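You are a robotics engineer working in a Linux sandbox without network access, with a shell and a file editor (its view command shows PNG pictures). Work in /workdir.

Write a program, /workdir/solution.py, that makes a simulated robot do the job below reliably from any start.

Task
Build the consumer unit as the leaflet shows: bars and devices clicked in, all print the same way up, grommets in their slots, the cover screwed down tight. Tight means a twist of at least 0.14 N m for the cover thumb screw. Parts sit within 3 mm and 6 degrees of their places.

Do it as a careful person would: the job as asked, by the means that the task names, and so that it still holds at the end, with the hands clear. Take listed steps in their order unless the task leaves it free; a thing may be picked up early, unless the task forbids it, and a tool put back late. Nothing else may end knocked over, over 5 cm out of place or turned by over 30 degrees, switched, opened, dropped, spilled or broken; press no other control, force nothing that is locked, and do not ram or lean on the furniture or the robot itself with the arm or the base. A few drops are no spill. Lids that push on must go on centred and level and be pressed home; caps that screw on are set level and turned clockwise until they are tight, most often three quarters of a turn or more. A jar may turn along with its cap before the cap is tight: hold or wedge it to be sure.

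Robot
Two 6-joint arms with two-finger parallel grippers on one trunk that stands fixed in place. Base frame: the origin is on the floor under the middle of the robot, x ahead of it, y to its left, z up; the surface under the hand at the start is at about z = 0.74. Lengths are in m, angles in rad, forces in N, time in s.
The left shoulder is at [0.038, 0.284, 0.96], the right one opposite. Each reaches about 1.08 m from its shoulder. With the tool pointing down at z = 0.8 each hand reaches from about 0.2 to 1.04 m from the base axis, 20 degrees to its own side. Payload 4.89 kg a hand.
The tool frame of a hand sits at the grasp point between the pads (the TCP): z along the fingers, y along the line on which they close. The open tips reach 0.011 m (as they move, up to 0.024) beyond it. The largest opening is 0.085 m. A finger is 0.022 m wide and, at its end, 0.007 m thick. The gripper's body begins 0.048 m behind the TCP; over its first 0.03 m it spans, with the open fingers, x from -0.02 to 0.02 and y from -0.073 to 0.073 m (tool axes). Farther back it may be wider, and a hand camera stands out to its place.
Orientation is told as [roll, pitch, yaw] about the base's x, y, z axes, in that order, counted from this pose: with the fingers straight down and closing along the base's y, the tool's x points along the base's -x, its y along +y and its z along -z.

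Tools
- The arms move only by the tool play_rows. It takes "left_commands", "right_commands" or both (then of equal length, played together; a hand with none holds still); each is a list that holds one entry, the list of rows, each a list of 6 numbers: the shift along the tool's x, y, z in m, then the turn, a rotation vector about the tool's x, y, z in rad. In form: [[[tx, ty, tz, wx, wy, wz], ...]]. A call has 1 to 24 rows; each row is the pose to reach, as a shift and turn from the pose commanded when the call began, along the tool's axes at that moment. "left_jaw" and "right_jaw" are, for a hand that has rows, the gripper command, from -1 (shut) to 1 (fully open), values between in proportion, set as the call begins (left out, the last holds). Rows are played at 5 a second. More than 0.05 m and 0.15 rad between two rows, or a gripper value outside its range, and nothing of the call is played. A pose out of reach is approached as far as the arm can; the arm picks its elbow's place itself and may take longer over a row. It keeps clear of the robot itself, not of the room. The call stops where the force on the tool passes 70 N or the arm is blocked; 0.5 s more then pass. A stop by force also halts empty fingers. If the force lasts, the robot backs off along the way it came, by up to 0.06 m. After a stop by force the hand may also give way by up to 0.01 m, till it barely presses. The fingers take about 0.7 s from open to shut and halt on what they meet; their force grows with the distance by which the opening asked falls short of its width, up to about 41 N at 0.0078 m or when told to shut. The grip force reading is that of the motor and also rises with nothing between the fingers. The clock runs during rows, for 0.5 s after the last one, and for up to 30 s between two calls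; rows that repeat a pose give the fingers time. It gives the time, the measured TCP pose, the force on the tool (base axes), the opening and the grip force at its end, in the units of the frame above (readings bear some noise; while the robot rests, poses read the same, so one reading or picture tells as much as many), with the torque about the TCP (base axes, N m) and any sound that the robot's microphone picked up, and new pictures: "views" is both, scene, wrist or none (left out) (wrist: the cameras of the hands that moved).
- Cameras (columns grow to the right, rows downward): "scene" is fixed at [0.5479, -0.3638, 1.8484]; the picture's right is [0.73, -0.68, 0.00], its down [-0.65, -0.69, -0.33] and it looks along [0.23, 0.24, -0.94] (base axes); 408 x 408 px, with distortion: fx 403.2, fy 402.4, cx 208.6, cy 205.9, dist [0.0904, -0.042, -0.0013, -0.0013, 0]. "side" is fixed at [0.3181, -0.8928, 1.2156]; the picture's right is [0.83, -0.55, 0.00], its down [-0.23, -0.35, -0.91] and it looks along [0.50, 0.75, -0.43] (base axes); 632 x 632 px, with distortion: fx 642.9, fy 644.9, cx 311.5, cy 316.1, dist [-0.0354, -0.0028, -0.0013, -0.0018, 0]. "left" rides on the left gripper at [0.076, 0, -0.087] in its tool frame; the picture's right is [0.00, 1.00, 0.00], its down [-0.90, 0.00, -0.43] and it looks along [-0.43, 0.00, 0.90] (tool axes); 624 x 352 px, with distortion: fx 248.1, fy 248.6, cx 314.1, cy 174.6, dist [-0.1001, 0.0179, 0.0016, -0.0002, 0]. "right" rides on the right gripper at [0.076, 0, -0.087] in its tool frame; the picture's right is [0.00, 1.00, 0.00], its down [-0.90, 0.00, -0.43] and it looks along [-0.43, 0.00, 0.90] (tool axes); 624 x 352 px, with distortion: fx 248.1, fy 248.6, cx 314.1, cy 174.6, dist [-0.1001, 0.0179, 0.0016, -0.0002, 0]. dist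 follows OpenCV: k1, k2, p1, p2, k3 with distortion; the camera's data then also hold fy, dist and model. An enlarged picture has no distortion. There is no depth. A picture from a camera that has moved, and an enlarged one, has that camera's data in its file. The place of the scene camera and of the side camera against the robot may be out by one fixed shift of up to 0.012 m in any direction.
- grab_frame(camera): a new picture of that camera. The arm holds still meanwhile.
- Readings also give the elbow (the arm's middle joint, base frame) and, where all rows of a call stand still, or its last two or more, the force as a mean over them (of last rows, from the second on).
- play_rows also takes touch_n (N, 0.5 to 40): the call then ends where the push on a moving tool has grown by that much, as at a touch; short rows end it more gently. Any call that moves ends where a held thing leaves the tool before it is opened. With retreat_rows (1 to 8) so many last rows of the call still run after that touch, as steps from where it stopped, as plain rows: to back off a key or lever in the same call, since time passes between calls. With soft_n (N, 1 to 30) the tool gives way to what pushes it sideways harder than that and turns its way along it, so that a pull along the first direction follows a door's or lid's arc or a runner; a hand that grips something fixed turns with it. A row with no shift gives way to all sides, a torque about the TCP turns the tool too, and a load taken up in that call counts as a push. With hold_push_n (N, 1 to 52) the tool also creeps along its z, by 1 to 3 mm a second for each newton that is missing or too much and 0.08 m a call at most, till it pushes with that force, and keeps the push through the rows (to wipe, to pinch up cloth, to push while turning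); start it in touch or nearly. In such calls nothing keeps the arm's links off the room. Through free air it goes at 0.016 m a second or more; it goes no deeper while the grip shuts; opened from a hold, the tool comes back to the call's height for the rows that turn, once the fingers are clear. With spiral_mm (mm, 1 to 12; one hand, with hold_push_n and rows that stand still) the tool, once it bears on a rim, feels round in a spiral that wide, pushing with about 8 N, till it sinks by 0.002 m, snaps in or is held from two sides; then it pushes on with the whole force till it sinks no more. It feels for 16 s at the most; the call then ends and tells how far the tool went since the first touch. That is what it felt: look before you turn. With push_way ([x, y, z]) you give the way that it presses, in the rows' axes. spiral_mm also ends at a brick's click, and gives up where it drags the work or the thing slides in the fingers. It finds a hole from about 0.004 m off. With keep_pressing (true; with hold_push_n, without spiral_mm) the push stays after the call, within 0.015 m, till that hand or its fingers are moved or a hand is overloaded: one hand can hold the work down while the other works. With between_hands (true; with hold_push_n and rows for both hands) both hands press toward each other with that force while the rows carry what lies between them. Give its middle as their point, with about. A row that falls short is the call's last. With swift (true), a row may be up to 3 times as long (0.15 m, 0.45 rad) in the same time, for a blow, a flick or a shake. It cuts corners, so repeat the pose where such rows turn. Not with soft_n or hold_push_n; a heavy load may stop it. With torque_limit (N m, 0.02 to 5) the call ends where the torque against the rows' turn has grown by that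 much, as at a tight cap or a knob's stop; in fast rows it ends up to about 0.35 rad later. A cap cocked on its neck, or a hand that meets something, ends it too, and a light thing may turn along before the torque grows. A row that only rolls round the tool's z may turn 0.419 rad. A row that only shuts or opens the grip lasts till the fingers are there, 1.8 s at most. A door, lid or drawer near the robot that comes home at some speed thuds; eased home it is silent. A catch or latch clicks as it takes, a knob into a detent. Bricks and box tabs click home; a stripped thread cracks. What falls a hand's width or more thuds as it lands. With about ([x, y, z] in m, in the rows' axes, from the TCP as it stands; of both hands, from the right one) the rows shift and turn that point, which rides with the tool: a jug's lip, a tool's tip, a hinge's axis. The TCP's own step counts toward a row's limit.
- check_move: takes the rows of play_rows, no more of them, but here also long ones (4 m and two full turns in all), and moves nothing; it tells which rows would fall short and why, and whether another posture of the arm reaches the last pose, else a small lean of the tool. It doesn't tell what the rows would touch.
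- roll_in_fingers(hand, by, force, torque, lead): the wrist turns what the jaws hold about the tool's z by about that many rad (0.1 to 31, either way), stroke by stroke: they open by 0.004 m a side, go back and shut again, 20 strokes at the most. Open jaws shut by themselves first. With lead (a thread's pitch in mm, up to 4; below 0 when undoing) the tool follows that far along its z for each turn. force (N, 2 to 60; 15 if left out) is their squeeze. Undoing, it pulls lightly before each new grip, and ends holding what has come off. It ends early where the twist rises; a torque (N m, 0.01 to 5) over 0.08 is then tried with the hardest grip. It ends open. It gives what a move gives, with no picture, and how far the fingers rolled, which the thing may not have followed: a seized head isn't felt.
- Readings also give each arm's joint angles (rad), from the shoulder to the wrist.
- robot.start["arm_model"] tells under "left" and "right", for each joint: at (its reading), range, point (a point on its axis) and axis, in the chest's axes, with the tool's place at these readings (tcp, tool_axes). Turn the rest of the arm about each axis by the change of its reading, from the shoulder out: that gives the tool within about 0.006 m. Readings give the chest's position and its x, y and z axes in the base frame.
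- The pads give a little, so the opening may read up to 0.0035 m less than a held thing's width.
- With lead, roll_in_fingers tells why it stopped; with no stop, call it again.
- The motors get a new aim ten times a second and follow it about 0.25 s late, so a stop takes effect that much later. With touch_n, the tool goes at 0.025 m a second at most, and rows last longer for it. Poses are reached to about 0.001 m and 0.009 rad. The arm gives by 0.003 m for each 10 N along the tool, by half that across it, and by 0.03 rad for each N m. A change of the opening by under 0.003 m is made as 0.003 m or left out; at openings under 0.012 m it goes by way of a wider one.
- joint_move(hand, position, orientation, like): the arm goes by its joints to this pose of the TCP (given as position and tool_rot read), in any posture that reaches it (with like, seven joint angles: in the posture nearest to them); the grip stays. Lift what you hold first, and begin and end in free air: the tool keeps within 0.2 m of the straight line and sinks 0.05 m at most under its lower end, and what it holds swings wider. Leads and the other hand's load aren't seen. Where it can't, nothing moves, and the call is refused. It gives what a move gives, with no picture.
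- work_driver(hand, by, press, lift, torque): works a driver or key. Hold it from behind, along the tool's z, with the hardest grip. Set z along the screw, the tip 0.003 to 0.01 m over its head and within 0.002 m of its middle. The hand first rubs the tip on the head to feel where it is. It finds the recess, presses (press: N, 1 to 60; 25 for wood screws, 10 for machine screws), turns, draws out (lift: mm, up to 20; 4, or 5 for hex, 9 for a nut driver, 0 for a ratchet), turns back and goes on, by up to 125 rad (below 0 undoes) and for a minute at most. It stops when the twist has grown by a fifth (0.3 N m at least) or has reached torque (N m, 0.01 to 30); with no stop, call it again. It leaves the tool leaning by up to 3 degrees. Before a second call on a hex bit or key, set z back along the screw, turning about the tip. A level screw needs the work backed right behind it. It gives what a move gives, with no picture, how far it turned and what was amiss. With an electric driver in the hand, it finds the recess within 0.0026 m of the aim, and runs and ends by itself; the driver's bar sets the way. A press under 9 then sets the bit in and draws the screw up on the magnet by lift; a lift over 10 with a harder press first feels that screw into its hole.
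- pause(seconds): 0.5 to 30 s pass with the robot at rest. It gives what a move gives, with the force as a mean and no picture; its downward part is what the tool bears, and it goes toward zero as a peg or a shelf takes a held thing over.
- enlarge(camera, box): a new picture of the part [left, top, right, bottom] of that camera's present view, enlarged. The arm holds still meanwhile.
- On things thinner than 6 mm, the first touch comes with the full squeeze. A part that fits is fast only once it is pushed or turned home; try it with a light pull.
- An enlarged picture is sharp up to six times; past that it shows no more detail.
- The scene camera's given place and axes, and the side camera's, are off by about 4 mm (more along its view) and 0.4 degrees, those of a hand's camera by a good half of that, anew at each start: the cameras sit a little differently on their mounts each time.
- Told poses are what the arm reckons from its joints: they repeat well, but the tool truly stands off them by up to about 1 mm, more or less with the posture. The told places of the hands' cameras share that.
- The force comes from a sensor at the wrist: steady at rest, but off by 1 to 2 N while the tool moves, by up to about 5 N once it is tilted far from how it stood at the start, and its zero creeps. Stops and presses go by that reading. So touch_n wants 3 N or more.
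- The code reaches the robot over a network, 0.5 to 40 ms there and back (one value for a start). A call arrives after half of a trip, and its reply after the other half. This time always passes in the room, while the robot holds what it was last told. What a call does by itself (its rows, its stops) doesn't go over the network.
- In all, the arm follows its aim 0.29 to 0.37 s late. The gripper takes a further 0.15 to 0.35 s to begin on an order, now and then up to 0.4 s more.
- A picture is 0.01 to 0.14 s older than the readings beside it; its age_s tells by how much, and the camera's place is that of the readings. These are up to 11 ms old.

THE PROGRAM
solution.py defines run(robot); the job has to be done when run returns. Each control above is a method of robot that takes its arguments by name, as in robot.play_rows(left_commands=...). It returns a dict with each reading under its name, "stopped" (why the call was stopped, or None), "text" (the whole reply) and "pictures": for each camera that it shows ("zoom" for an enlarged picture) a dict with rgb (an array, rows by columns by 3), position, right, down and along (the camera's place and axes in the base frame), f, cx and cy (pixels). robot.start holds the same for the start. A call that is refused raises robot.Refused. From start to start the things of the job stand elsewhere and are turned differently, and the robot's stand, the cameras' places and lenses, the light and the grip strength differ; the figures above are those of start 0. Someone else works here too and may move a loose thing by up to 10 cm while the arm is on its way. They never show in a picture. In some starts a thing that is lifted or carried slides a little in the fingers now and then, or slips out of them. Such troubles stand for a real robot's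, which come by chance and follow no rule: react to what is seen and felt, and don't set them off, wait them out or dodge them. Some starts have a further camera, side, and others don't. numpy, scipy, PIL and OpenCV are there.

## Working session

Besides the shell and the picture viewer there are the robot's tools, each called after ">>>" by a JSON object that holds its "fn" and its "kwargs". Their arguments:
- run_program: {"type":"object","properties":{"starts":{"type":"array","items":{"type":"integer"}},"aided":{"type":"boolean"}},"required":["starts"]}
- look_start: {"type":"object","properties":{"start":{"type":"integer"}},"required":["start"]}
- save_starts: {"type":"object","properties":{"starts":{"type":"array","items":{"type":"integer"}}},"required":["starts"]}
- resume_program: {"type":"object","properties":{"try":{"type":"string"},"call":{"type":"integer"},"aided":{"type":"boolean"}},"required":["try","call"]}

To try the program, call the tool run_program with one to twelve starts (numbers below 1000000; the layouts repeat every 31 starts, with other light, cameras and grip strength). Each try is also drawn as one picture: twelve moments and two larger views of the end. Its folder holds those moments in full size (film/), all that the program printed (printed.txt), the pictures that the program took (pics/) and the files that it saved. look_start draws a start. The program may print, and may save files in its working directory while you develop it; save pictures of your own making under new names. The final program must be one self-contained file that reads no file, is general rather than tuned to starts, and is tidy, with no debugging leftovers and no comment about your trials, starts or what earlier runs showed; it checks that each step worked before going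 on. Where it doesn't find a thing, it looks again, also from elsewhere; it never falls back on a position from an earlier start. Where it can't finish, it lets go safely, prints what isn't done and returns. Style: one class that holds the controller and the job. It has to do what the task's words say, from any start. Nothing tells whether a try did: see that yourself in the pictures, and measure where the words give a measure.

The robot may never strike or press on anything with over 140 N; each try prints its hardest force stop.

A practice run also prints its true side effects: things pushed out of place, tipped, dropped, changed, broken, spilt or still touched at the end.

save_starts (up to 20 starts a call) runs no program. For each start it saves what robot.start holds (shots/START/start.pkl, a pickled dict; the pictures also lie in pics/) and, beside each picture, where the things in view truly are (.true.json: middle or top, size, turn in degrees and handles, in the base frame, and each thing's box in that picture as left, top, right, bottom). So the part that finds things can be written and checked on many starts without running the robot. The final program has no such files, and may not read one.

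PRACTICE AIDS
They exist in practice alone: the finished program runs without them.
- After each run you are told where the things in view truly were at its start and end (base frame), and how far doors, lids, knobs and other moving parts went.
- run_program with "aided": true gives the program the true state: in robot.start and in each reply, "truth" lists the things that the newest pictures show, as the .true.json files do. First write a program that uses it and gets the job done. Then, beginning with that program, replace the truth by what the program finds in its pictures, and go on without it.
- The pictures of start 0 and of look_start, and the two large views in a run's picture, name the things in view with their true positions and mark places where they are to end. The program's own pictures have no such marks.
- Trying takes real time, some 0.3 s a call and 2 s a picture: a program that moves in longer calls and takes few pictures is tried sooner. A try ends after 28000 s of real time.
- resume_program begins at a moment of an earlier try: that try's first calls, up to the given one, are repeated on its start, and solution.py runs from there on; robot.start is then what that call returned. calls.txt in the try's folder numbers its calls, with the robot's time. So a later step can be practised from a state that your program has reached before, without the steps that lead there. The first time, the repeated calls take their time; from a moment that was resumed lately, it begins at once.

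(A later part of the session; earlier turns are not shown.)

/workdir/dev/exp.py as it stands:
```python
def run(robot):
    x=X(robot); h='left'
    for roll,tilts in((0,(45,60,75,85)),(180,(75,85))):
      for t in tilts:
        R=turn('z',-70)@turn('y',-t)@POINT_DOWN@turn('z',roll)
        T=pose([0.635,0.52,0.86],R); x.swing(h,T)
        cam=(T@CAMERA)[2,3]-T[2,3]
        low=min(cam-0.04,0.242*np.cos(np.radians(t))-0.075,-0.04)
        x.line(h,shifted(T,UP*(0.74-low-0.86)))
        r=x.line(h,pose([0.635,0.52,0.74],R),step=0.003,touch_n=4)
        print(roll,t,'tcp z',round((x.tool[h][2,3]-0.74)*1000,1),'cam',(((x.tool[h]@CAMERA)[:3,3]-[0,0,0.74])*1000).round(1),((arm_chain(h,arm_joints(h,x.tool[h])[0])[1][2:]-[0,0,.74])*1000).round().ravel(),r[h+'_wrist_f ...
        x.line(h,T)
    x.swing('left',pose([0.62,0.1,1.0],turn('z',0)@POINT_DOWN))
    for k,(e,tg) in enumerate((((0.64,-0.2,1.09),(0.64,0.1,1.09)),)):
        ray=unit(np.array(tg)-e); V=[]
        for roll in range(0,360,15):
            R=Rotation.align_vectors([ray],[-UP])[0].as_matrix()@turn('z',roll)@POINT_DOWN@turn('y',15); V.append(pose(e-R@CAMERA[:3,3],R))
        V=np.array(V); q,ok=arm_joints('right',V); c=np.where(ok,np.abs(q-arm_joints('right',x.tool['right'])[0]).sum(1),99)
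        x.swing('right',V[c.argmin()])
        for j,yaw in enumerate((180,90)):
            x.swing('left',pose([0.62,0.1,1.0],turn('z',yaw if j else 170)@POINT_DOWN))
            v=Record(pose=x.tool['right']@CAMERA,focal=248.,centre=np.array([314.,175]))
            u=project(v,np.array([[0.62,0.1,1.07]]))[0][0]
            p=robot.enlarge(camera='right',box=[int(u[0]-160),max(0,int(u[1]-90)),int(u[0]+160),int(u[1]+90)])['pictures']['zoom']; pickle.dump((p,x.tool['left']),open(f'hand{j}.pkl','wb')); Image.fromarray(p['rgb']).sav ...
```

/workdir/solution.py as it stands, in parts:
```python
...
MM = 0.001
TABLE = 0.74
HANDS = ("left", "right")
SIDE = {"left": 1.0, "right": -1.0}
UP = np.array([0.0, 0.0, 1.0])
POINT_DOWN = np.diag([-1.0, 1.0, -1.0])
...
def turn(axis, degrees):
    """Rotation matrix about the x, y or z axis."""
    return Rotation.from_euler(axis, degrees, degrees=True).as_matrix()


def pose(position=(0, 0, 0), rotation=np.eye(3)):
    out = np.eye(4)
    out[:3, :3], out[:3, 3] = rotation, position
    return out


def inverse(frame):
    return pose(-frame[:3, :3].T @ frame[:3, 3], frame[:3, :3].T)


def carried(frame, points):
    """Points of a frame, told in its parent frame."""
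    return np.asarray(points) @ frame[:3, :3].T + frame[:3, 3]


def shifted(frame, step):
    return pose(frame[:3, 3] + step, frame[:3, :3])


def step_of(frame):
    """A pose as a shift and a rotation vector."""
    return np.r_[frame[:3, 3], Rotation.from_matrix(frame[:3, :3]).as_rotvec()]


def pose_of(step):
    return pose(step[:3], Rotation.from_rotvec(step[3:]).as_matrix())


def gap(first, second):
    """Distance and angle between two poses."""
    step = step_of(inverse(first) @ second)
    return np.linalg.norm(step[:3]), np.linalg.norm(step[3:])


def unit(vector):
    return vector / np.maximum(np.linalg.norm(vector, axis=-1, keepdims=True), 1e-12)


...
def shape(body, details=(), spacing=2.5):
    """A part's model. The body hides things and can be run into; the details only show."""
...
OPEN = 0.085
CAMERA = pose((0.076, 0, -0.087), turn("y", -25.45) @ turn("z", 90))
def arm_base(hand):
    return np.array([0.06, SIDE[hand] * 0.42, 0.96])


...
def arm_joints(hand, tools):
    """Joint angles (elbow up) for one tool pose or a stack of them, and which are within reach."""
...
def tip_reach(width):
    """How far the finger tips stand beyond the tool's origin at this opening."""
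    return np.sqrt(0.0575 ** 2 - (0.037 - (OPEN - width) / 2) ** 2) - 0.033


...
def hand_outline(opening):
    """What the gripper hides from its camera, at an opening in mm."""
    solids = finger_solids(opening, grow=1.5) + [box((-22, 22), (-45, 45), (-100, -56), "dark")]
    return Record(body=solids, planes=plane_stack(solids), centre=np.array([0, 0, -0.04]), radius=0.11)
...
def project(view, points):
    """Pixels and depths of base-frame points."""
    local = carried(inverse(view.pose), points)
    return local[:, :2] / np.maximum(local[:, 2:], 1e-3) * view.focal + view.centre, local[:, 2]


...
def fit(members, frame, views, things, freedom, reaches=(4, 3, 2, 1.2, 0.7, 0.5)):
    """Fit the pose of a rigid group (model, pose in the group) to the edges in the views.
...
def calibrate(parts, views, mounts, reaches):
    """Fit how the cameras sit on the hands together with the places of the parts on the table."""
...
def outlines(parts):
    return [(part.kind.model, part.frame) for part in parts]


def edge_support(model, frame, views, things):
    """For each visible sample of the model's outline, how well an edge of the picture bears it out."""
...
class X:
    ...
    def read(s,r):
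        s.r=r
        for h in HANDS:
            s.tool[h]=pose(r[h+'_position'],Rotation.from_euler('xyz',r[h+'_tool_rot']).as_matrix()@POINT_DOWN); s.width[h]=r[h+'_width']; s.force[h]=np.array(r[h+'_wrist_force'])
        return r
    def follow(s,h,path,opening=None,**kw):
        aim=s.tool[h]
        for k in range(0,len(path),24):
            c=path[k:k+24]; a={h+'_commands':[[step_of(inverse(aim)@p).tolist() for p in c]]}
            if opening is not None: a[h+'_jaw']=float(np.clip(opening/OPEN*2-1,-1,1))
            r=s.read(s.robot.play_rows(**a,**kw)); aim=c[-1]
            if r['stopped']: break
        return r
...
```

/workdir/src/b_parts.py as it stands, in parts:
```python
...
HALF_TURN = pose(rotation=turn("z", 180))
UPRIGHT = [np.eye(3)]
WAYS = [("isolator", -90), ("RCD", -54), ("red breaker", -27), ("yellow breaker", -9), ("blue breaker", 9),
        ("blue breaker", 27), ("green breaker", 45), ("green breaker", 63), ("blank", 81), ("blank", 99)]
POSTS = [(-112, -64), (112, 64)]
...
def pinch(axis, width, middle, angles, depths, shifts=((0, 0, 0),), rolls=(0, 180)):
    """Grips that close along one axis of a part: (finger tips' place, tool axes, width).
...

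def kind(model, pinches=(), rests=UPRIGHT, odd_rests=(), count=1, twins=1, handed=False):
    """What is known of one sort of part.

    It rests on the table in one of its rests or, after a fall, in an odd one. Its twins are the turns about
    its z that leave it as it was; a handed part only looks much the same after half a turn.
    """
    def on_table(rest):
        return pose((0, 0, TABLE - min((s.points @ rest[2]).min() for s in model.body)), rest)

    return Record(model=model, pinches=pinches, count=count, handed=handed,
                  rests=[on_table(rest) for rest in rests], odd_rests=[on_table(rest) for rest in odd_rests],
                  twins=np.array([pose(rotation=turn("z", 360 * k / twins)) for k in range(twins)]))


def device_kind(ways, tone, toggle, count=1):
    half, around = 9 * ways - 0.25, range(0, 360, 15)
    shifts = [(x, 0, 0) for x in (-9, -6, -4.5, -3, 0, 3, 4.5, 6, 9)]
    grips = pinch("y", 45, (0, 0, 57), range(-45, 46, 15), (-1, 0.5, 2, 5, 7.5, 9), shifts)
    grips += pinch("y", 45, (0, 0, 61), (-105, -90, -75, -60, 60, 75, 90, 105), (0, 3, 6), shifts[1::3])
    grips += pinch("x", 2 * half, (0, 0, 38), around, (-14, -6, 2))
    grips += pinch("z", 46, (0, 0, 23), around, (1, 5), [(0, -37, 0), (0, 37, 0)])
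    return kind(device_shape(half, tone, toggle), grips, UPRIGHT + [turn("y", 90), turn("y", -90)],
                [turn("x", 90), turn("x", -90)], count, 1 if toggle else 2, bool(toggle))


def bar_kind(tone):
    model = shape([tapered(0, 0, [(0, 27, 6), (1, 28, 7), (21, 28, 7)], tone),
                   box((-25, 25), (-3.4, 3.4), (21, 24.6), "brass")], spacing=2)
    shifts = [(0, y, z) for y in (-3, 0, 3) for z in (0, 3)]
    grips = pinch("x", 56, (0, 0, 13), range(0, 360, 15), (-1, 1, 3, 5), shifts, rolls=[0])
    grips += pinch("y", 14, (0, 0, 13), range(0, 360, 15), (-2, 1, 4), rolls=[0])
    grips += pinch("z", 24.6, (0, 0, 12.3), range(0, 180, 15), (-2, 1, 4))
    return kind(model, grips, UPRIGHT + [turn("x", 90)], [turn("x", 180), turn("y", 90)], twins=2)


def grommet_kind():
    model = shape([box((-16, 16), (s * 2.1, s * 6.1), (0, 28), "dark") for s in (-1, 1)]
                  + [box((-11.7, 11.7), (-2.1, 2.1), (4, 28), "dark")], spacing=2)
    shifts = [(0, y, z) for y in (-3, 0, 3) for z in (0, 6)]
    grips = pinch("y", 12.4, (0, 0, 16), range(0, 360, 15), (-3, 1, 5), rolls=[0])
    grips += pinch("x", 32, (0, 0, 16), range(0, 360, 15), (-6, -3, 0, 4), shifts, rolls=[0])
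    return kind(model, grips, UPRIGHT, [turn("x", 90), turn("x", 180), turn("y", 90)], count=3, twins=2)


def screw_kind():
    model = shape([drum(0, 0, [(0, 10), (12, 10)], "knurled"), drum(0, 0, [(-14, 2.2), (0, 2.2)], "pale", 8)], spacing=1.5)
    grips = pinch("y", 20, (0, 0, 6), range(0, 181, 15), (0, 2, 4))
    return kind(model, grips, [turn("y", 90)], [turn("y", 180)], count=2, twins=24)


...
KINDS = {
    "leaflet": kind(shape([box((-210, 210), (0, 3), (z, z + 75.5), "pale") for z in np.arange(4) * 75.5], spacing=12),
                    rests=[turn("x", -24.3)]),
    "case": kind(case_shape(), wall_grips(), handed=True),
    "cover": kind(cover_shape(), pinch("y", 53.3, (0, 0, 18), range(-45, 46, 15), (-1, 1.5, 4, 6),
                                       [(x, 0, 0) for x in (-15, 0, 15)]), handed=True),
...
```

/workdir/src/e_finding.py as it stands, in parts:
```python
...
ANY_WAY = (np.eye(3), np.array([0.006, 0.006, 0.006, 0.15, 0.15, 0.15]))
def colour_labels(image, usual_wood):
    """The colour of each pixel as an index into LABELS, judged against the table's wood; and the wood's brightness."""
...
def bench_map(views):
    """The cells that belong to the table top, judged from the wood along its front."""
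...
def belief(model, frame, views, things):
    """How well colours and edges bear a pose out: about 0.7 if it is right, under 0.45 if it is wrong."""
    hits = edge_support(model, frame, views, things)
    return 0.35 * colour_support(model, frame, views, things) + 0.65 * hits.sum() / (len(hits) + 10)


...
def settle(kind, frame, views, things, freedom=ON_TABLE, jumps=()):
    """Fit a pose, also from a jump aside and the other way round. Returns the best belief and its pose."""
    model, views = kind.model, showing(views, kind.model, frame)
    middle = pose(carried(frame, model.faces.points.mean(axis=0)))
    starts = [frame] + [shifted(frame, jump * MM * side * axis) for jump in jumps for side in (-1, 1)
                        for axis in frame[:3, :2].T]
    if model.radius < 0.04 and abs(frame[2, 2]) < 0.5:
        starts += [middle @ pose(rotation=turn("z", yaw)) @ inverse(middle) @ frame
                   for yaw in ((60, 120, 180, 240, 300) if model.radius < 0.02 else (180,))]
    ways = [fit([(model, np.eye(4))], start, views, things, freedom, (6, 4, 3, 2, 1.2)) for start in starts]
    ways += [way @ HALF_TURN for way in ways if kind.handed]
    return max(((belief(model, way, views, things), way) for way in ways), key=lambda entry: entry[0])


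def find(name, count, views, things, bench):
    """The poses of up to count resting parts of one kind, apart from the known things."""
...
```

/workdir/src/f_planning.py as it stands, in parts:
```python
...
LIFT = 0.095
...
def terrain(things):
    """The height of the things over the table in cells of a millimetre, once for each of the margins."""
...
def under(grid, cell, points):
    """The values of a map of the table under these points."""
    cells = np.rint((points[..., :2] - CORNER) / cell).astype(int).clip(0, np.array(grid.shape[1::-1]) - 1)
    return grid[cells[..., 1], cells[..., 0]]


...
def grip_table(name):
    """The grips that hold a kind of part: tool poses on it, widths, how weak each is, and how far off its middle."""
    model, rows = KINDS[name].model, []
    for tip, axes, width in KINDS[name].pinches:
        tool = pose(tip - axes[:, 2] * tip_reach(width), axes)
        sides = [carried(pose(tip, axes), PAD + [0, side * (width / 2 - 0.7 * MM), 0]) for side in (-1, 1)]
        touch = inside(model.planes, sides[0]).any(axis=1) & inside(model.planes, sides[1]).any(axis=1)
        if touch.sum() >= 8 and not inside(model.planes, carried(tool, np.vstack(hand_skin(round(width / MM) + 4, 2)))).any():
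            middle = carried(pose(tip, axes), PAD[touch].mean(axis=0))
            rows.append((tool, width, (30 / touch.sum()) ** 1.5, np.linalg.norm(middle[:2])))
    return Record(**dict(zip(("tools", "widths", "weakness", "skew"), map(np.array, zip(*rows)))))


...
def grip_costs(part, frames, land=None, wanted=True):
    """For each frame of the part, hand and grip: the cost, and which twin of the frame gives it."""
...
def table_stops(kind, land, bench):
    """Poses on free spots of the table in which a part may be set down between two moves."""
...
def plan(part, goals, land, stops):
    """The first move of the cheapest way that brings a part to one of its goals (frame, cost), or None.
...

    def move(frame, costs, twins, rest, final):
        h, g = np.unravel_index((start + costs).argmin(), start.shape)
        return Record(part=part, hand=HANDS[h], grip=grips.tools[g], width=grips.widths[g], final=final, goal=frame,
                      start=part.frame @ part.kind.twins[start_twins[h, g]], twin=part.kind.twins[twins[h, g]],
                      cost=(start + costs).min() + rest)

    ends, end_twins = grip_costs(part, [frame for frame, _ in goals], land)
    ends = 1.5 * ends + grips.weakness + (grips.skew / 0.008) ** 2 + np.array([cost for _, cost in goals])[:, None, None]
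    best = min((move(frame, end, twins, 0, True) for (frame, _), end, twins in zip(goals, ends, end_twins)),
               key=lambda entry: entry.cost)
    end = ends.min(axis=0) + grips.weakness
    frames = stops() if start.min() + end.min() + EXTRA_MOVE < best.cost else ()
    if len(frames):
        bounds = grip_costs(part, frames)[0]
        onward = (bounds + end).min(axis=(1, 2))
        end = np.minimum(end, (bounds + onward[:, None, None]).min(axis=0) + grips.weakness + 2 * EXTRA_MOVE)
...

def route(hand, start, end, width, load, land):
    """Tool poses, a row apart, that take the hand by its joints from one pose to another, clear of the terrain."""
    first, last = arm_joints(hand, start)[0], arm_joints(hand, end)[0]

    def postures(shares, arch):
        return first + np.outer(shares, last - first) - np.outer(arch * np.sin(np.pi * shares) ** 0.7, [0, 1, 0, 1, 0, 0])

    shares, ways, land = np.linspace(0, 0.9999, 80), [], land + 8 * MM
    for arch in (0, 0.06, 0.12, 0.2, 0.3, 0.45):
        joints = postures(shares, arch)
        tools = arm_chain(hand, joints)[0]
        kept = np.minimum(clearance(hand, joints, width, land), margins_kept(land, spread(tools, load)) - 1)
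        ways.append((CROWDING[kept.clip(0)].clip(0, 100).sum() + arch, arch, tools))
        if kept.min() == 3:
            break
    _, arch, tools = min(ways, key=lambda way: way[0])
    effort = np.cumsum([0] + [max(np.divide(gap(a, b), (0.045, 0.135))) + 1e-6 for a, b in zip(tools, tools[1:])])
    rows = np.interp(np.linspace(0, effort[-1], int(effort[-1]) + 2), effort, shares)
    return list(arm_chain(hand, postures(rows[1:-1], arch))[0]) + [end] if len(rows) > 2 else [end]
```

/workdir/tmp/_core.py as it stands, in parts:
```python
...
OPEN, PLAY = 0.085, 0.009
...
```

View /workdir/tmp/a.png

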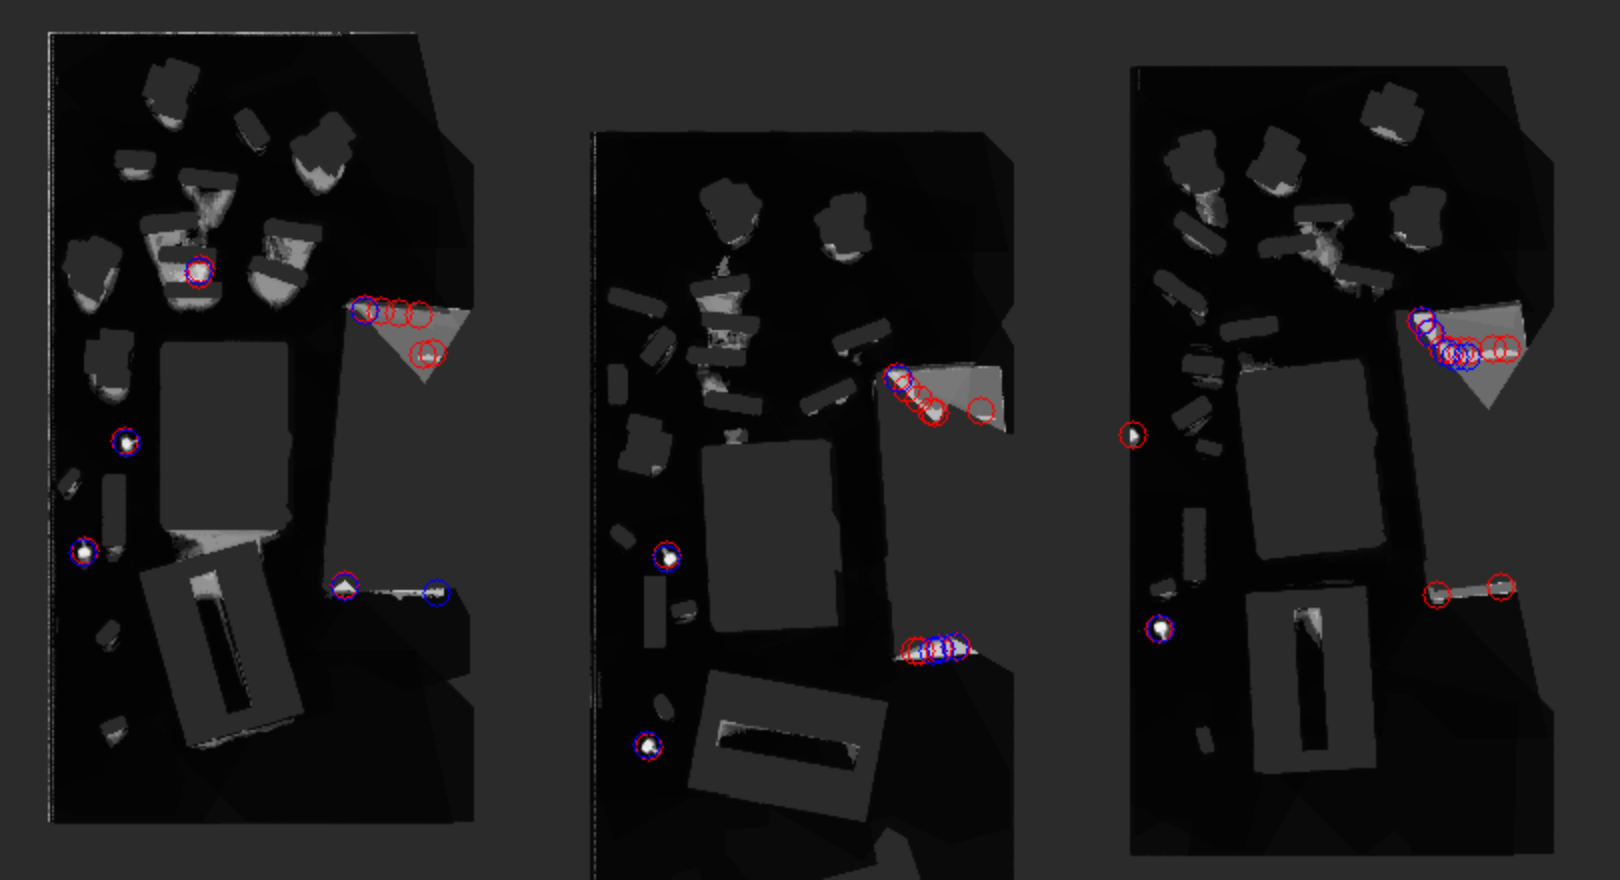

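```bash
cd /workdir && python3 - <<'EOF'
import pickle,glob
for s in range(16):
    d=pickle.load(open(f'shots/{s}/start.pkl','rb')); print([(d['pictures'][h]['rgb'].shape[:2],round(d['pictures'][h]['f']),round(d['pictures'][h]['cx']),round(d['pictures'][h]['cy'])) for h in ('left','right')], d['left_position'],d['right_position']) if s%3==0 else 0
p='src/e_finding.py'; s=open(p).read()
s=s.replace('''    ways += [way @ HALF_TURN for way in ways if kind.handed]
    return max(((belief(model, way, views, things), way) for way in ways), key=lambda entry: entry[0])''','''    scored = [(belief(model, way, views, things), way) for way in ways]
    scored += [(belief(model, way @ HALF_TURN, views, things) - 0.01, way @ HALF_TURN) for way in ways if kind.handed]
    return max(scored, key=lambda entry: entry[0])''')
open(p,'w').write(s)
p='src/b_parts.py'; s=open(p).read()
s=s.replace('''def kind(model, pinches=(), rests=UPRIGHT, odd_rests=(), count=1, twins=1, handed=False):''','''def kind(model, pinches=(), rests=UPRIGHT, odd_rests=(), count=1, twins=1, handed=False, top=None, snaps=False):''')
s=s.replace('''a handed part only looks much the same after half a turn.
''','''a handed part only looks much the same after half a turn. Its top is
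    where a finger may press it home.
''')
s=s.replace("count=count, handed=handed,\n","count=count, handed=handed, top=top, snaps=snaps,\n")
s=s.replace("count, 1 if toggle else 2, bool(toggle))","count, 1 if toggle else 2, bool(toggle),\n                (0, 11 if toggle else 0, 66), True)")
s=s.replace('''[turn("x", 180), turn("y", 90)], twins=2)''','''[turn("x", 180), turn("y", 90)], twins=2,\n                top=(0, 0, 24.6), snaps=True)''')
s=s.replace('''count=3, twins=2)''','''count=3, twins=2,\n                top=(0, 0, 28))''')
s=s.replace('''grips = pinch("y", 20, (0, 0, 6), range(0, 181, 15), (0, 2, 4))''','''grips = pinch("y", 20, (0, 0, 6), range(0, 181, 15), (-1.5, 0, 2, 3.5))''')
s+='''
SEATS = [(name, pose(np.array(place) * MM)) for name, place in (
    [("blue bar", (-50, 60, 22)), ("green bar", (40, 60, 22))] + [("grommet", (x, -88.5, 26)) for x in (-60, 0, 60)]
    + [(name, (x, 0, 6)) for name, x in WAYS] + [("cover", (0, 0, 46))] + [("screw", (x, y, 68)) for x, y in POSTS])]
STAND_HOLES = [pose((x * MM, 0, 18 * MM)) for x in (-25, 25)]
'''
open(p,'w').write(s)
p='src/f_planning.py'; s=open(p).read()
s=s.replace('''tool poses on it, widths, how weak each is, and how far off its middle."""''','''tool poses on it, widths, how weak each is and how unfit for seating."""''')
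s=s.replace('''            rows.append((tool, width, (30 / touch.sum()) ** 1.5, np.linalg.norm(middle[:2])))
    return Record(**dict(zip(("tools", "widths", "weakness", "skew"), map(np.array, zip(*rows)))))''','''            unfit = np.inf if name == "screw" and axes[2, 2] > -0.99 else (np.linalg.norm(middle[:2]) / 0.008) ** 2
            rows.append((tool, width, (30 / touch.sum()) ** 1.5, unfit))
    return Record(**dict(zip(("tools", "widths", "weakness", "unfit"), map(np.array, zip(*rows)))))''')
s=s.replace("(grips.skew / 0.008) ** 2","grips.unfit")
s=s.replace('''def route(''','''def viewpoint(hand, eye, target, present):
    """The tool pose, nearest to the present one, from which the camera looks at a target from about this place."""
    for pull in np.arange(0, 0.3, 0.03):
        place = eye - pull * unit((eye - arm_base(hand)) * [1, 1, 0])
        aimed = Rotation.align_vectors([target - place], [-UP])[0].as_matrix()
        axes = [aimed @ turn("z", roll) @ POINT_DOWN @ turn("y", 12) for roll in range(0, 360, 15)]
        tools = np.array([pose(place - each @ CAMERA[:3, 3], each) for each in axes])
        joints, reached = arm_joints(hand, tools)
        if reached.any():
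            break
    return tools[np.where(reached, np.abs(joints - arm_joints(hand, present)[0]).sum(axis=1), np.inf).argmin()]


def route(''')
open(p,'w').write(s)
EOF
cat > src/g_job.py <<'EOF'
# ---------------------------------------------------------------- the job

SURVEY = {"left": [(0.66, 0.56), (0.66, 0.3), (0.66, 0.05), (0.86, 0.05), (0.86, 0.3), (0.86, 0.54), (0.98, 0.4)],
          "right": [(0.65, -0.45), (0.65, -0.2), (0.84, -0.05), (0.84, -0.27), (0.84, -0.48), (0.98, -0.44), (0.98, -0.22)]}
PARK = {hand: pose((0.42, SIDE[hand] * 0.55, 1.03), POINT_DOWN) for hand in HANDS}
WIDE_BOX = [104, 0, 524, 236]
IN_FINGERS = np.array([2 * MM, 0.7 * MM, 2 * MM, 0.01, 0.05, 0.01])
NEAR_CAMERA = (np.eye(3), np.array([6 * MM, 6 * MM, 1.5 * MM, 0.004, 0.004, 0.05]))
NEAR = 0.012
STAND_DROP, GROMMET_DROP = 0.007, 0.013


class Assembler:
    """Drives both arms, keeps track of every part, and works through the leaflet.

    A step that does not go as expected raises RuntimeError; the job then looks again and tries anew.
    """

    def __init__(self, robot):
        self.robot = robot
        self.lenses = {hand: robot.start["pictures"][hand] for hand in HANDS}
        self.mounts = {hand: np.eye(4) for hand in HANDS}
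        self.wood = dict.fromkeys(HANDS, 110.0)
        self.parts, self.bench, self.held, self.surveys, self.snapped = [], None, None, 0, False
        self.read(robot.start)

    # ------------------------------------------------------------ moving

    def read(self, reply):
        self.tools = {hand: pose(reply[hand + "_position"],
                                 Rotation.from_euler("xyz", reply[hand + "_tool_rot"]).as_matrix() @ POINT_DOWN)
                      for hand in HANDS}
        self.widths = {hand: reply[hand + "_width"] for hand in HANDS}
        self.snapped |= "snap" in str(reply.get("heard"))
        if self.held:
            self.held.part.frame = self.tools[self.held.hand] @ inverse(self.held.grip)
        return reply

    def follow(self, hand, path, opening=None, **limits):
        """Play tool poses, one to a row. Returns why the arm stopped early, or None."""
        aim = self.tools[hand]
        if opening is not None:
            limits[hand + "_jaw"] = float(np.clip(2 * opening / OPEN - 1, -1, 1))
        for first in range(0, len(path), 24):
            rows = [step_of(inverse(aim) @ tool).tolist() for tool in path[first:first + 24]]
            stopped = self.read(self.robot.play_rows(**{hand + "_commands": [rows]}, **limits))["stopped"]
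            if stopped:
                return stopped
            aim = path[first + len(rows) - 1]
        return None

    def line(self, hand, target, stride=0.04, **limits):
        """Move straight to a pose."""
        step = step_of(inverse(self.tools[hand]) @ target)
        count = int(max(np.linalg.norm(step[:3]) / stride, np.linalg.norm(step[3:]) / 0.12)) + 1
        path = [self.tools[hand] @ pose_of(step * (row + 1) / count) for row in range(count)]
        return self.follow(hand, path + [target], **limits)

    def feel(self, hand, target, stride=0.005):
        """Move straight to a pose, but only as far as a touch. Returns the distance that is left."""
        for _ in range(3):
            before = self.tools[hand]
            if not self.line(hand, target, stride, touch_n=4) or gap(before, self.tools[hand])[0] < 1.5 * MM:
                break
        return gap(self.tools[hand], target)[0]

    def set_jaws(self, hand, opening):
        self.follow(hand, [self.tools[hand]], opening)

    def push_down(self, hand, force):
        way = (self.tools[hand][:3, :3].T @ -UP).tolist()
        return self.follow(hand, [self.tools[hand]] * 5, hold_push_n=force, push_way=way)

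    def rise(self, hand):
        """Go straight up till the finger tips are above all that stands on the table."""
        tool = self.tools[hand]
        if tool[2, 3] < TABLE + LIFT + 0.025:
            self.line(hand, shifted(tool, LIFT * UP), 0.025)

    def travel(self, hand, target, opening=None):
        """Swing one hand through free air to a pose, with the other one out of the way."""
        for other in HANDS:
            if other != hand and gap(self.tools[other], PARK[other])[0] > 0.05:
                self.swing(other, PARK[other])
        self.swing(hand, target, opening)

    def swing(self, hand, target, opening=None):
        carrying = self.held and self.held.hand == hand
        load = carried(inverse(self.held.grip), self.held.part.kind.model.edges[:, :3]) if carrying else np.zeros((1, 3))
        land = terrain(self.others(self.held and self.held.part))
        stopped = self.follow(hand, route(hand, self.tools[hand], target, self.widths[hand], load, land) + [target], opening)
        distance, angle = gap(self.tools[hand], target)
        if stopped or distance > 0.015 or angle > 0.1:
            raise RuntimeError(f"the {hand} arm did not get through: {stopped or 'it fell short'}")

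    # ------------------------------------------------------------ seeing

    def named(self, name):
        return [part for part in self.parts if part.name == name]

    def others(self, *left_out):
        return outlines([part for part in self.parts if not any(part is each for each in left_out)])

    def riders(self, holder):
        return [part for part in self.parts if part.seat is not None and holder.name == "case"]

    def look(self, hand, points=None):
        """An undistorted picture from a hand's camera, enlarged on these points."""
        box, lens = WIDE_BOX, self.lenses[hand]
        if points is not None:
            pixels = project(Record(pose=self.tools[hand] @ CAMERA, focal=lens["f"], centre=(lens["cx"], lens["cy"])), points)[0]
            size = np.array(lens["rgb"].shape[1::-1])
            low = np.clip(pixels.min(axis=0) - 30, 0, size - 100)
            box = np.r_[low, np.clip(pixels.max(axis=0) + 30, low + 100, size)].astype(int).tolist()
        picture = self.robot.enlarge(camera=hand, box=box)["pictures"]["zoom"]
        axes = Rotation.from_matrix(np.column_stack([picture[key] for key in ("right", "down", "along")])).as_matrix()
        told, image = pose(picture["position"], axes), cv2.GaussianBlur(picture["rgb"].astype(np.float32), (0, 0), 0.7)
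        labels, wood = colour_labels(image, self.wood[hand])
        return Record(hand=hand, image=image, labels=labels, wood=wood, told=told, pose=told @ self.mounts[hand],
                      focal=picture["f"], centre=np.array([picture["cx"], picture["cy"]]),
                      blinds=[(hand_outline(round(self.widths[hand] / MM)), told @ inverse(CAMERA))])

    def survey(self):
        """Look over the whole table, each time from other places; keep what is still there and find the rest."""
        views, aside = [], turn("z", 140 * self.surveys) @ [-0.06 if self.surveys else -0.02, 0, 0]
        for hand in HANDS:
            for spot in SURVEY[hand]:
                target = np.array([*spot, TABLE])
                self.travel(hand, viewpoint(hand, target + aside + 0.37 * UP, target, self.tools[hand]), OPEN)
                views.append(self.look(hand))
            self.wood[hand] = np.median([view.wood for view in views if view.hand == hand])
        first, self.surveys = self.bench is None, self.surveys + 1
        if first:
            self.bench = bench_map(views)
        self.parts = [part for part in self.parts if part.seat is not None or self.confirm(part, views)]
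        for name, kind in KINDS.items():
            missing = kind.count - len(self.named(name))
            things = outlines([part for part in self.parts if part.seat is None or self.named("case")])
            for frame in find(name, missing, views, things, self.bench) if missing else ():
                self.parts.append(Record(name=name, kind=kind, frame=frame, seat=None, shunned=[]))
                self.carry_riders(self.parts[-1])
            if first and name == "leaflet":
                self.bench[terrain(self.others())[::3, ::3, -1] > TABLE + 0.01] = 0
            if first and name in ("isolator", "blank", "screw"):
                calibrate([part for part in self.parts if part.name != "leaflet"], views, self.mounts, (4, 3, 2, 1.5, 1))
                for part in self.parts if name != "screw" else ():
                    self.confirm(part, views)

    def carry_riders(self, holder):
        for part in self.riders(holder):
            part.frame = holder.frame @ part.seat

    def confirm(self, part, views):
        """Fit a resting part's pose anew. False if the pictures do not show it there."""
        if part.name == "leaflet":
            return True
        score, frame = settle(part.kind, part.frame, views, self.others(part))
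        if score > 0.42:
            part.frame = frame
            self.carry_riders(part)
        return score > 0.42

    def measure_holder(self, holder, view):
        """The pose of the case or the stand as this picture shows it, with its height as the camera has it."""
        riders = self.riders(holder)
        members = [(holder.kind.model, np.eye(4))] + [(part.kind.model, part.seat) for part in riders]
        frame = fit(members, holder.frame, [view], self.others(holder, *riders), NEAR_CAMERA)
        hits = np.concatenate([edge_support(model, frame @ offset, [view], self.others(holder, *riders) + [
            (other, frame @ place) for other, place in members]) for model, offset in members])
        if hits.sum() < 0.35 * len(hits):
            raise RuntimeError(f"the {holder.name} is not where it was")
        holder.frame = pose((*frame[:2, 3], TABLE), turn("z", np.degrees(np.arctan2(frame[1, 0], frame[0, 0]))))
        self.carry_riders(holder)
        return frame

    def measure_held(self, view):
        """Fit how the part sits in the fingers."""
        hand, part = self.held.hand, self.held.part
        if not self.holds():
            raise RuntimeError(f"the {part.name} slipped out of the fingers")
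        tool, model, things = self.tools[hand], part.kind.model, self.others(part)
        frame = fit([(model, np.eye(4))], part.frame, [view], things, (tool[:3, :3], IN_FINGERS))
        part.frame, self.held.grip = frame, inverse(frame) @ tool

    def holds(self):
        return bool(self.held) and abs(self.widths[self.held.hand] - self.held.width) < 2.5 * MM

    # ------------------------------------------------------------ handling

    def grasp(self, move):
        """Shut the fingers on a part as planned. False if it lies otherwise than was thought."""
        hand, part = move.hand, move.part
        twin = inverse(part.frame) @ move.start
        self.travel(hand, shifted(move.start @ move.grip, LIFT * UP), move.width + PLAY)
        top = carried(part.frame, part.kind.model.corners)[:, 2].max()
        for height in (np.clip(top + 0.035 - (move.start @ move.grip)[2, 3], 0.02, LIFT), 0.0):
            if not self.confirm(part, [self.look(hand, carried(part.frame, part.kind.model.corners))]):
                raise RuntimeError(f"the {part.name} is not where it was")
            distance, angle = gap(part.frame @ twin, move.start)
            if distance > 5 * MM or angle > 0.15:
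                self.rise(hand)
                return False
            target = shifted(part.frame @ twin @ move.grip, height * UP)
            self.line(hand, pose((*target[:2, 3], self.tools[hand][2, 3]), target[:3, :3]))
            if self.feel(hand, target) > 2.5 * MM:
                part.shunned.append(move.start @ move.grip)
                raise RuntimeError(f"the fingers met something on their way to the {part.name}")
        self.set_jaws(hand, 0.0)
        if abs(self.widths[hand] - move.width) > 2 * MM:
            part.shunned.append(move.start @ move.grip)
            raise RuntimeError(f"the fingers did not get hold of the {part.name}")
        move.start = part.frame @ twin
        return True

    def release(self, hand, width):
        self.held = None
        self.set_jaws(hand, width + PLAY)
        self.line(hand, shifted(self.tools[hand], LIFT * UP), 0.015)

    def set_down(self, frame):
        """Put the held part on the table."""
        hand, part = self.held.hand, self.held.part
        self.travel(hand, shifted(frame @ self.held.grip, LIFT * UP))
        self.measure_held(self.look(hand, carried(part.frame, part.kind.model.corners)))
        target = frame @ self.held.grip
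        self.line(hand, shifted(target, LIFT * UP))
        if self.feel(hand, shifted(target, 5 * MM * UP)) > 2.5 * MM:
            raise RuntimeError(f"something lies where the {part.name} was to be set down")
        self.feel(hand, shifted(target, -1.5 * MM * UP), 2 * MM)
        self.release(hand, self.held.width)
        part.frame = frame

    def aim(self, holder, seat):
        """Measure the held part and its seat in one picture. Returns the tool pose that brings them together."""
        hand, part = self.held.hand, self.held.part
        corners = part.kind.model.corners
        around = carried(holder.frame @ seat, np.array(list(product((-0.05, 0.05), (-0.05, 0.05), (0, 0.03)))))
        view = self.look(hand, np.vstack([carried(part.frame, corners), around]))
        self.measure_held(view)
        frame = self.measure_holder(holder, view)
        return pose((frame @ seat)[:3, 3], (holder.frame @ seat)[:3, :3]) @ self.held.grip

    def lower_into(self, holder, seat):
        """Bring the held part over its seat and lower it till it rests in it."""
        hand, part = self.held.hand, self.held.part
        device = part.name in dict(WAYS)
        aside = holder.frame[:3, 0] * MM * device
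        near = {"cover": 0.04, "grommet": 0.033, "screw": 0.02}.get(part.name, NEAR)
        self.travel(hand, shifted(holder.frame @ seat @ self.held.grip, LIFT * UP))
        target = self.aim(holder, seat)
        self.line(hand, shifted(target, LIFT * UP + 2 * aside))
        if self.feel(hand, shifted(target, near * UP + 2 * aside)) > 2.5 * MM:
            raise RuntimeError(f"the {part.name} met something over its seat")
        for nudge in ((0, 0), (0, 0), (1, 0), (0, 1), (0, -1), (-1, 0)):
            target = shifted(self.aim(holder, seat), 0.2 * aside + holder.frame[:3, :2] @ nudge * MM)
            self.feel(hand, shifted(target, near * UP), 2 * MM)
            self.feel(hand, shifted(target, -3 * MM * UP), 2 * MM)
            if self.tools[hand][2, 3] < target[2, 3] + 3.5 * MM:
                return
            self.line(hand, shifted(target, near * UP + aside), 0.01)
        raise RuntimeError(f"the {part.name} does not go into its seat")

    def push_home(self, hand, kind):
        """Push down, ever harder if the part has to click, and ease off again."""
        for force in (20, 30, 38, 45) if kind.snaps else (10,):
            if kind.snaps and self.snapped or self.push_down(hand, force):
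                break
        self.push_down(hand, 2)

    def press(self, hand, part):
        """Press a part that stands in its seat home with shut fingers."""
        axes = self.tools[hand][:3, :3]
        edge = np.array([-0.011 * np.clip(10 * axes[2, 0], -1, 1), 0, tip_reach(0.0)])
        target = pose(carried(part.frame, np.array(part.kind.top) * MM) - axes @ edge, axes)
        self.line(hand, shifted(target, 0.03 * UP), opening=0.0)
        self.feel(hand, shifted(target, -0.02 * UP), 3 * MM)
        self.push_home(hand, part.kind)
        self.line(hand, shifted(target, 0.05 * UP), 0.015)

    def misfit(self, hand, part, seat):
        """How far, and by what angle, a part stands off its seat in the case."""
        case, model = self.named("case")[0], part.kind.model
        view = self.look(hand, carried(part.frame, model.corners + np.sign(model.corners - model.centre) * [0.03, 0.03, 0]))
        place = self.measure_holder(case, view) @ seat
        frame = fit([(model, np.eye(4))], part.frame, [view], self.others(part), ANY_WAY)
        part.frame = case.frame @ seat @ inverse(place) @ frame
        return gap(pose(carried(place, model.centre), place[:3, :3]), pose(carried(frame, model.centre), frame[:3, :3]))

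    def seat_part(self, move, seat):
        """Put the held part into its seat in the case, and check that it is home."""
        hand, part, case = move.hand, move.part, self.named("case")[0]
        self.snapped = False
        self.lower_into(case, inverse(case.frame) @ move.goal @ move.twin if move.short else seat @ move.twin)
        if not move.short:
            self.push_home(hand, part.kind)
        self.release(hand, move.width)
        for attempt in range(3):
            distance, angle = self.misfit(hand, part, seat @ move.twin)
            if distance < 2.2 * MM and angle < 0.07 and (self.snapped or not part.kind.snaps):
                part.seat, part.frame = seat, case.frame @ seat
                return
            if attempt < 2 and part.kind.top:
                self.press(hand, part)
        raise RuntimeError(f"the {part.name} is not home in its seat")

    def stand_up(self, move):
        """Drop the held screw into a hole of the stand."""
        stand = self.named("stand")[0]
        seat = inverse(stand.frame) @ move.goal @ move.twin
        self.lower_into(stand, seat)
        self.release(move.hand, move.width)
        move.part.frame = shifted(stand.frame @ seat, -STAND_DROP * UP)

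    def screw_in(self, move, seat):
        raise SystemExit

    # ------------------------------------------------------------ the leaflet's steps

    def next_move(self, part, seat):
        land, goal = terrain(self.others(part)), self.named("case")[0].frame @ seat
        goals = [(goal, 0)] + [(shifted(goal, GROMMET_DROP * UP), 5)] * (part.name == "grommet")

        def stops():
            holes = [shifted(stand.frame @ hole, STAND_DROP * UP) for stand in self.named("stand") for hole in STAND_HOLES
                     if part.name == "screw"]
            free = [hole for hole in holes if under(land, MM, hole[:3, 3])[0] < hole[2, 3]]
            return np.array(free + list(table_stops(part.kind, land, self.bench)))

        move = plan(part, goals, land, stops)
        if move:
            move.short = move.goal is not goal
        return move

    def advance(self, name, seat):
        """Make one move that brings a part of this name nearer to its seat."""
        loose = [part for part in self.named(name) if part.seat is None]
        if not loose or not self.named("case"):
            raise RuntimeError(f"the {name if not loose else 'case'} is not found")
        moves = [move for move in (self.next_move(part, seat) for part in loose) if move]
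        if not moves:
            raise RuntimeError(f"there is no way to take the {name}")
        move = min(moves, key=lambda entry: entry.cost)
        if not self.grasp(move):
            return
        self.held = move
        self.line(move.hand, shifted(self.tools[move.hand], LIFT * UP), 0.02)
        if move.final:
            (self.screw_in if name == "screw" else self.seat_part)(move, seat)
        elif name == "screw" and move.goal[2, 2] > 0.9:
            self.stand_up(move)
        else:
            self.set_down(move.goal @ move.twin)

    def draw_case_near(self):
        """Slide the case, if need be, to where an upright hand reaches both of its posts."""
        case, = self.named("case")
        riders = self.riders(case)
        rim = carried(case.frame, case.kind.model.edges[:, :3])
        free = terrain(self.others(case, *riders))

        def suits(shift, spare):
            places = carried(shifted(case.frame, shift), [seat[:3, 3] for name, seat in SEATS if name == "screw"])
            reach = np.min([np.linalg.norm((places - arm_base(hand))[:, :2], axis=1) for hand in HANDS], axis=0)
            middle = np.linalg.norm((case.frame[:3, 3] + shift - arm_base("left"))[:2])
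            return max(reach.max(), middle - 0.02) < 0.897 - spare

        if suits(np.zeros(3), 0):
            return True
        shifts = sorted((np.array([x, y, 0]) * 0.01 for x in range(-16, 1) for y in range(-16, 9)), key=np.linalg.norm)
        shift = next((shift for shift in shifts if suits(shift, 0.008) and all(
            under(free, MM, rim + share * shift)[:, 0].max() < TABLE + 2 * MM for share in (0.5, 1))), None)
        if shift is None:
            raise RuntimeError("there is no room to slide the case")
        grips = grip_table("case")
        costs = grip_costs(case, [case.frame], terrain(self.others(case)))[0][0] + grip_costs(case, [shifted(case.frame, shift)])[0][0]
        lever = np.cross((case.frame @ grips.tools)[:, :3, 3] - case.frame[:3, 3], unit(shift))[:, 2]
        h, g = np.unravel_index((costs + grips.weakness + (lever / 0.025) ** 2).argmin(), costs.shape)
        move = Record(part=case, hand=HANDS[h], start=case.frame, grip=grips.tools[g], width=grips.widths[g])
        if self.grasp(move):
            self.line(move.hand, shifted(self.tools[move.hand], shift), 0.005)
            case.frame = self.tools[move.hand] @ inverse(move.grip)
            case.frame = pose((*case.frame[:2, 3], TABLE), move.start[:3, :3])
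            self.carry_riders(case)
            self.release(move.hand, move.width)
            self.measure_holder(case, self.look(move.hand))
        return False

    def recover(self):
        """Put back what is held, and get both hands clear."""
        if self.holds():
            self.line(self.held.hand, shifted(self.tools[self.held.hand], LIFT * UP), 0.02)
            self.set_down(self.held.start)
        self.held = None
        for hand in HANDS:
            self.set_jaws(hand, min(self.widths[hand] + PLAY, OPEN))
            self.rise(hand)

    def build(self):
        lost = True
        for name, seat in SEATS:
            for _ in range(12):
                if any(part.seat is seat for part in self.parts):
                    break
                try:
                    if lost:
                        self.survey()
                    lost = False
                    if name != "cover" or self.draw_case_near():
                        self.advance(name, seat)
                except (RuntimeError, self.robot.Refused) as trouble:
                    print(f"Looking again: {trouble}.")
                    lost = True
                    self.recover()
            else:
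                print(f"Not done: the {name} and all that follows it.")
                break
        for hand in HANDS:
            self.swing(hand, PARK[hand])


def run(robot):
    Assembler(robot).build()
EOF
cat > dev/debug.py <<'EOF'


# ================================================================ DEV ONLY
import pickle, time, copy, traceback, builtins
_T0=time.time(); _LOG=open('log.txt','w'); _A=[None]; _LOOKS=[]; _N=[0,0]; _R=[{}]
def _log(*a):
    _LOG.write(f"{_N[0]:4d} {_R[0].get('time_s',0):6.1f} "+' '.join(str(x) for x in a)+'\n'); _LOG.flush()
def _mm(v): return '['+' '.join(f'{x:.1f}' for x in np.asarray(v)*1000)+']'
def _st(T): s=step_of(T); return _mm(s[:3])+'['+' '.join(f'{x:.1f}' for x in np.degrees(s[3:]))+']'
def _tilt(T): return int(round(np.degrees(np.arccos(np.clip(-T[2,2],-1,1)))*np.sign(T[2,0]+1e-9)))
def print(*a): _log('PRINT',*a); builtins.print(_N[0],str(a[0])[:110])
def _state(a): return dict(parts=[(p.name,p.frame,next((i for i,(n,s) in enumerate(SEATS) if s is p.seat),None)) for p in a.parts],mounts=dict(a.mounts),wood=dict(a.wood),surveys=a.surveys,
    held=a.held and (a.parts.index(a.held.part) if False else [i for i,p in enumerate(a.parts) if p is a.held.part][0],a.held.hand,a.held.grip,a.held.width),tools=dict(a.tools),widths=dict(a.widths),call=_N[0])
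class _Robot:
    def __init__(s,r): s._r=r; s.start=r.start; s.Refused=r.Refused
    def __getattr__(s,n):
        f=getattr(s._r,n)
        def g(**k):
            r=f(**k); _N[0]+=1
            if 'time_s' in r: _R[0]=r
            if r.get('heard') or (r.get('stopped') and 'as much as was asked' not in r['stopped']): _log('  !',n,r.get('heard') or '',(r.get('stopped') or '')[:200])
            return r
        return g
def _wrap(name):
    def deco(w):
        f=getattr(Assembler,name); setattr(Assembler,name,lambda s,*a,**k: w(f,s,*a,**k))
    return deco
@_wrap('look')
def _(f,s,hand,points=None):
    v=f(s,hand,points); v.n=len(_LOOKS); _LOOKS.append(dict(_state(s),hand=hand)); pickle.dump(_LOOKS[-1],_LF); _LF.flush(); return v
_LF=open('looks.pkl','wb'); _SF=open('states.pkl','wb')
@_wrap('survey')
def _(f,s):
    t=time.time(); f(s); _log('survey',round(time.time()-t),'s; missing',[n for n,K in KINDS.items() if len(s.named(n))<K.count],[_st(m) for m in s.mounts.values()],'case',[_st(c.frame) for c in s.named('case')])
    pickle.dump((s.bench,{h:{k:v for k,v in l.items() if k in('f','cx','cy')} for h,l in s.lenses.items()}),open('bench.pkl','wb'))
@_wrap('advance')
def _(f,s,name,seat):
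    pickle.dump(_state(s),_SF); _SF.flush(); _log('==',name,_mm(seat[:3,3]),'real',round(time.time()-_T0)); return f(s,name,seat)
@_wrap('grasp')
def _(f,s,m):
    end=getattr(m,'goal',m.start)@getattr(m,'twin',np.eye(4))@m.grip
    _log('move',m.part.name,m.hand,'w',round(m.width*1000),'tilt',_tilt(m.start@m.grip),'>',_tilt(end),'cost',round(getattr(m,'cost',0),1),'final' if getattr(m,'final',0) else '','from',_mm(m.start[:3,3]),'tip',_mm(carried(m.grip,[0,0,tip_reach(m.width)])))
    r=f(s,m); _log(' grasp',r,'width',s.widths[m.hand],'F',_R[0][m.hand+'_wrist_force'],'err',_st(inverse(m.start@m.grip)@s.tools[m.hand])); return r
@_wrap('confirm')
def _(f,s,p,views):
    old=p.frame; r=f(s,p,views)
    if len(views)==1 or not r:
        th=s.others(p); b=[round(belief(p.kind.model,F,views,th),2) for F in [p.frame]+[p.frame@HALF_TURN]*p.kind.handed]
        _log(' confirm',f'#{views[0].n}',p.name,r,*b,_st(inverse(old)@p.frame))
    return r
@_wrap('measure_held')
def _(f,s,v):
    old=s.held.grip; p=s.held.part; c=pose(p.kind.model.centre); f(s,v); th=s.others(p)
    _log(' held',f'#{v.n}',*[round(belief(p.kind.model,F,[v],th),2) for F in [p.frame]+[p.frame@HALF_TURN]*p.kind.handed],_st(inverse(c)@old@inverse(s.held.grip)@c))
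@_wrap('measure_holder')
def _(f,s,h,v):
    old=h.frame; F=f(s,h,v); hits=edge_support(h.kind.model,F,[v],s.others(h)); _log(' holder',f'#{v.n}',round(hits.mean(),2) if len(hits) else 0,len(hits),_st(inverse(old)@F)); return F
@_wrap('feel')
def _(f,s,hand,T,stride=0.005):
    n=_N[0]; r=f(s,hand,T,stride)
    if r>1.3*MM or _N[0]-n>1 or stride<0.004: _log(' feel calls',_N[0]-n,'off',_mm(s.tools[hand][:3,3]-T[:3,3]),'F',_R[0][hand+'_wrist_force'])
    return r
@_wrap('push_down')
def _(f,s,hand,F):
    a=s.tools[hand]; r=f(s,hand,F); _log(' push',F,_mm(s.tools[hand][:3,3]-a[:3,3]),'F',_R[0][hand+'_wrist_force'],'w',s.widths[hand]); return r
@_wrap('misfit')
def _(f,s,hand,p,seat):
    r=f(s,hand,p,seat); c=pose(p.kind.model.centre); _log(' misfit',_st(inverse(s.named('case')[0].frame@seat@c)@p.frame@c),'snapped',s.snapped); return r
def _restore(a,st,bench):
    a.parts=[Record(name=n,kind=KINDS[n],frame=F,seat=None if i is None else SEATS[i][1],shunned=[]) for n,F,i in st['parts']]
    a.mounts.update(st['mounts']); a.wood=st['wood']; a.surveys=st['surveys']; a.bench=bench
def run(robot):
    r=_Robot(robot); _R[0]=robot.start
    if _RESUME:
        import base64,zlib
        st,bench,lenses=pickle.loads(zlib.decompress(base64.b64decode(_RESUME)))
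        r.start=dict(robot.start,pictures={h:dict(l,rgb=np.zeros((352,624,3))) for h,l in lenses.items()}); _N[0]=st['call']
    a=Assembler(r)
    if _RESUME:
        _restore(a,st,bench); real=a.survey; first=[1]
        a.survey=lambda: first.pop() if first else real()
    try: _EXP(a) if _EXP else a.build()
    except SystemExit: pass
    except Exception: _log(traceback.format_exc()); builtins.print(traceback.format_exc()[-600:])
    builtins.print('seated',sum(p.seat is not None for p in a.parts),'real',round(time.time()-_T0))
_EXP=None
EOF
cat > dev/build.py <<'EOF'
"""python3 dev/build.py [final | dev [RUN_DIR CALL [exp.py]]]"""
import glob,sys,pickle,base64,zlib
src='\n\n'.join(open(f).read() for f in sorted(glob.glob('/workdir/src/[a-z]_*.py')))
def records(path):
    out=[]
    with open(path,'rb') as f:
        while True:
            try: out.append(pickle.load(f))
            except EOFError: return out
if __name__=='__main__':
    if sys.argv[1:2]!=['final']:
        res=None
        if len(sys.argv)>3:
            st=[s for s in records(sys.argv[2]+'/states.pkl') if s['call']==int(sys.argv[3])][-1]
            res=base64.b64encode(zlib.compress(pickle.dumps((st,*pickle.load(open(sys.argv[2]+'/bench.pkl','rb')))))).decode()
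        src+=f'\n_RESUME={res!r}\n'+open('/workdir/dev/debug.py').read()+(open(sys.argv[4]).read() if len(sys.argv)>4 else '')
    open('/workdir/solution.py','w').write(src); compile(src,'solution.py','exec'); print(len(src.splitlines()),'lines')
EOF
python3 dev/build.py
```

```text
[((352, 624), 248, 314, 175), ((352, 624), 248, 314, 175)] [0.6175, 0.1938, 1.0297] [0.5837, -0.4217, 1.0856]
[((352, 624), 248, 314, 175), ((352, 624), 248, 314, 175)] [0.7061, 0.3701, 1.0421] [0.638, -0.2778, 0.989]
[((352, 624), 248, 314, 175), ((352, 624), 248, 314, 175)] [0.6584, 0.3383, 1.0719] [0.6331, -0.305, 1.0488]
[((352, 624), 248, 314, 175), ((352, 624), 248, 314, 175)] [0.6378, 0.1968, 1.0158] [0.5845, -0.4057, 0.9831]
[((352, 624), 248, 314, 175), ((352, 624), 248, 314, 175)] [0.5351, 0.1685, 0.9931] [0.5305, -0.318, 0.991]
[((352, 624), 248, 314, 175), ((352, 624), 248, 314, 175)] [0.5071, 0.3153, 1.0818] [0.645, -0.1641, 1.0209]
1472 lines
```

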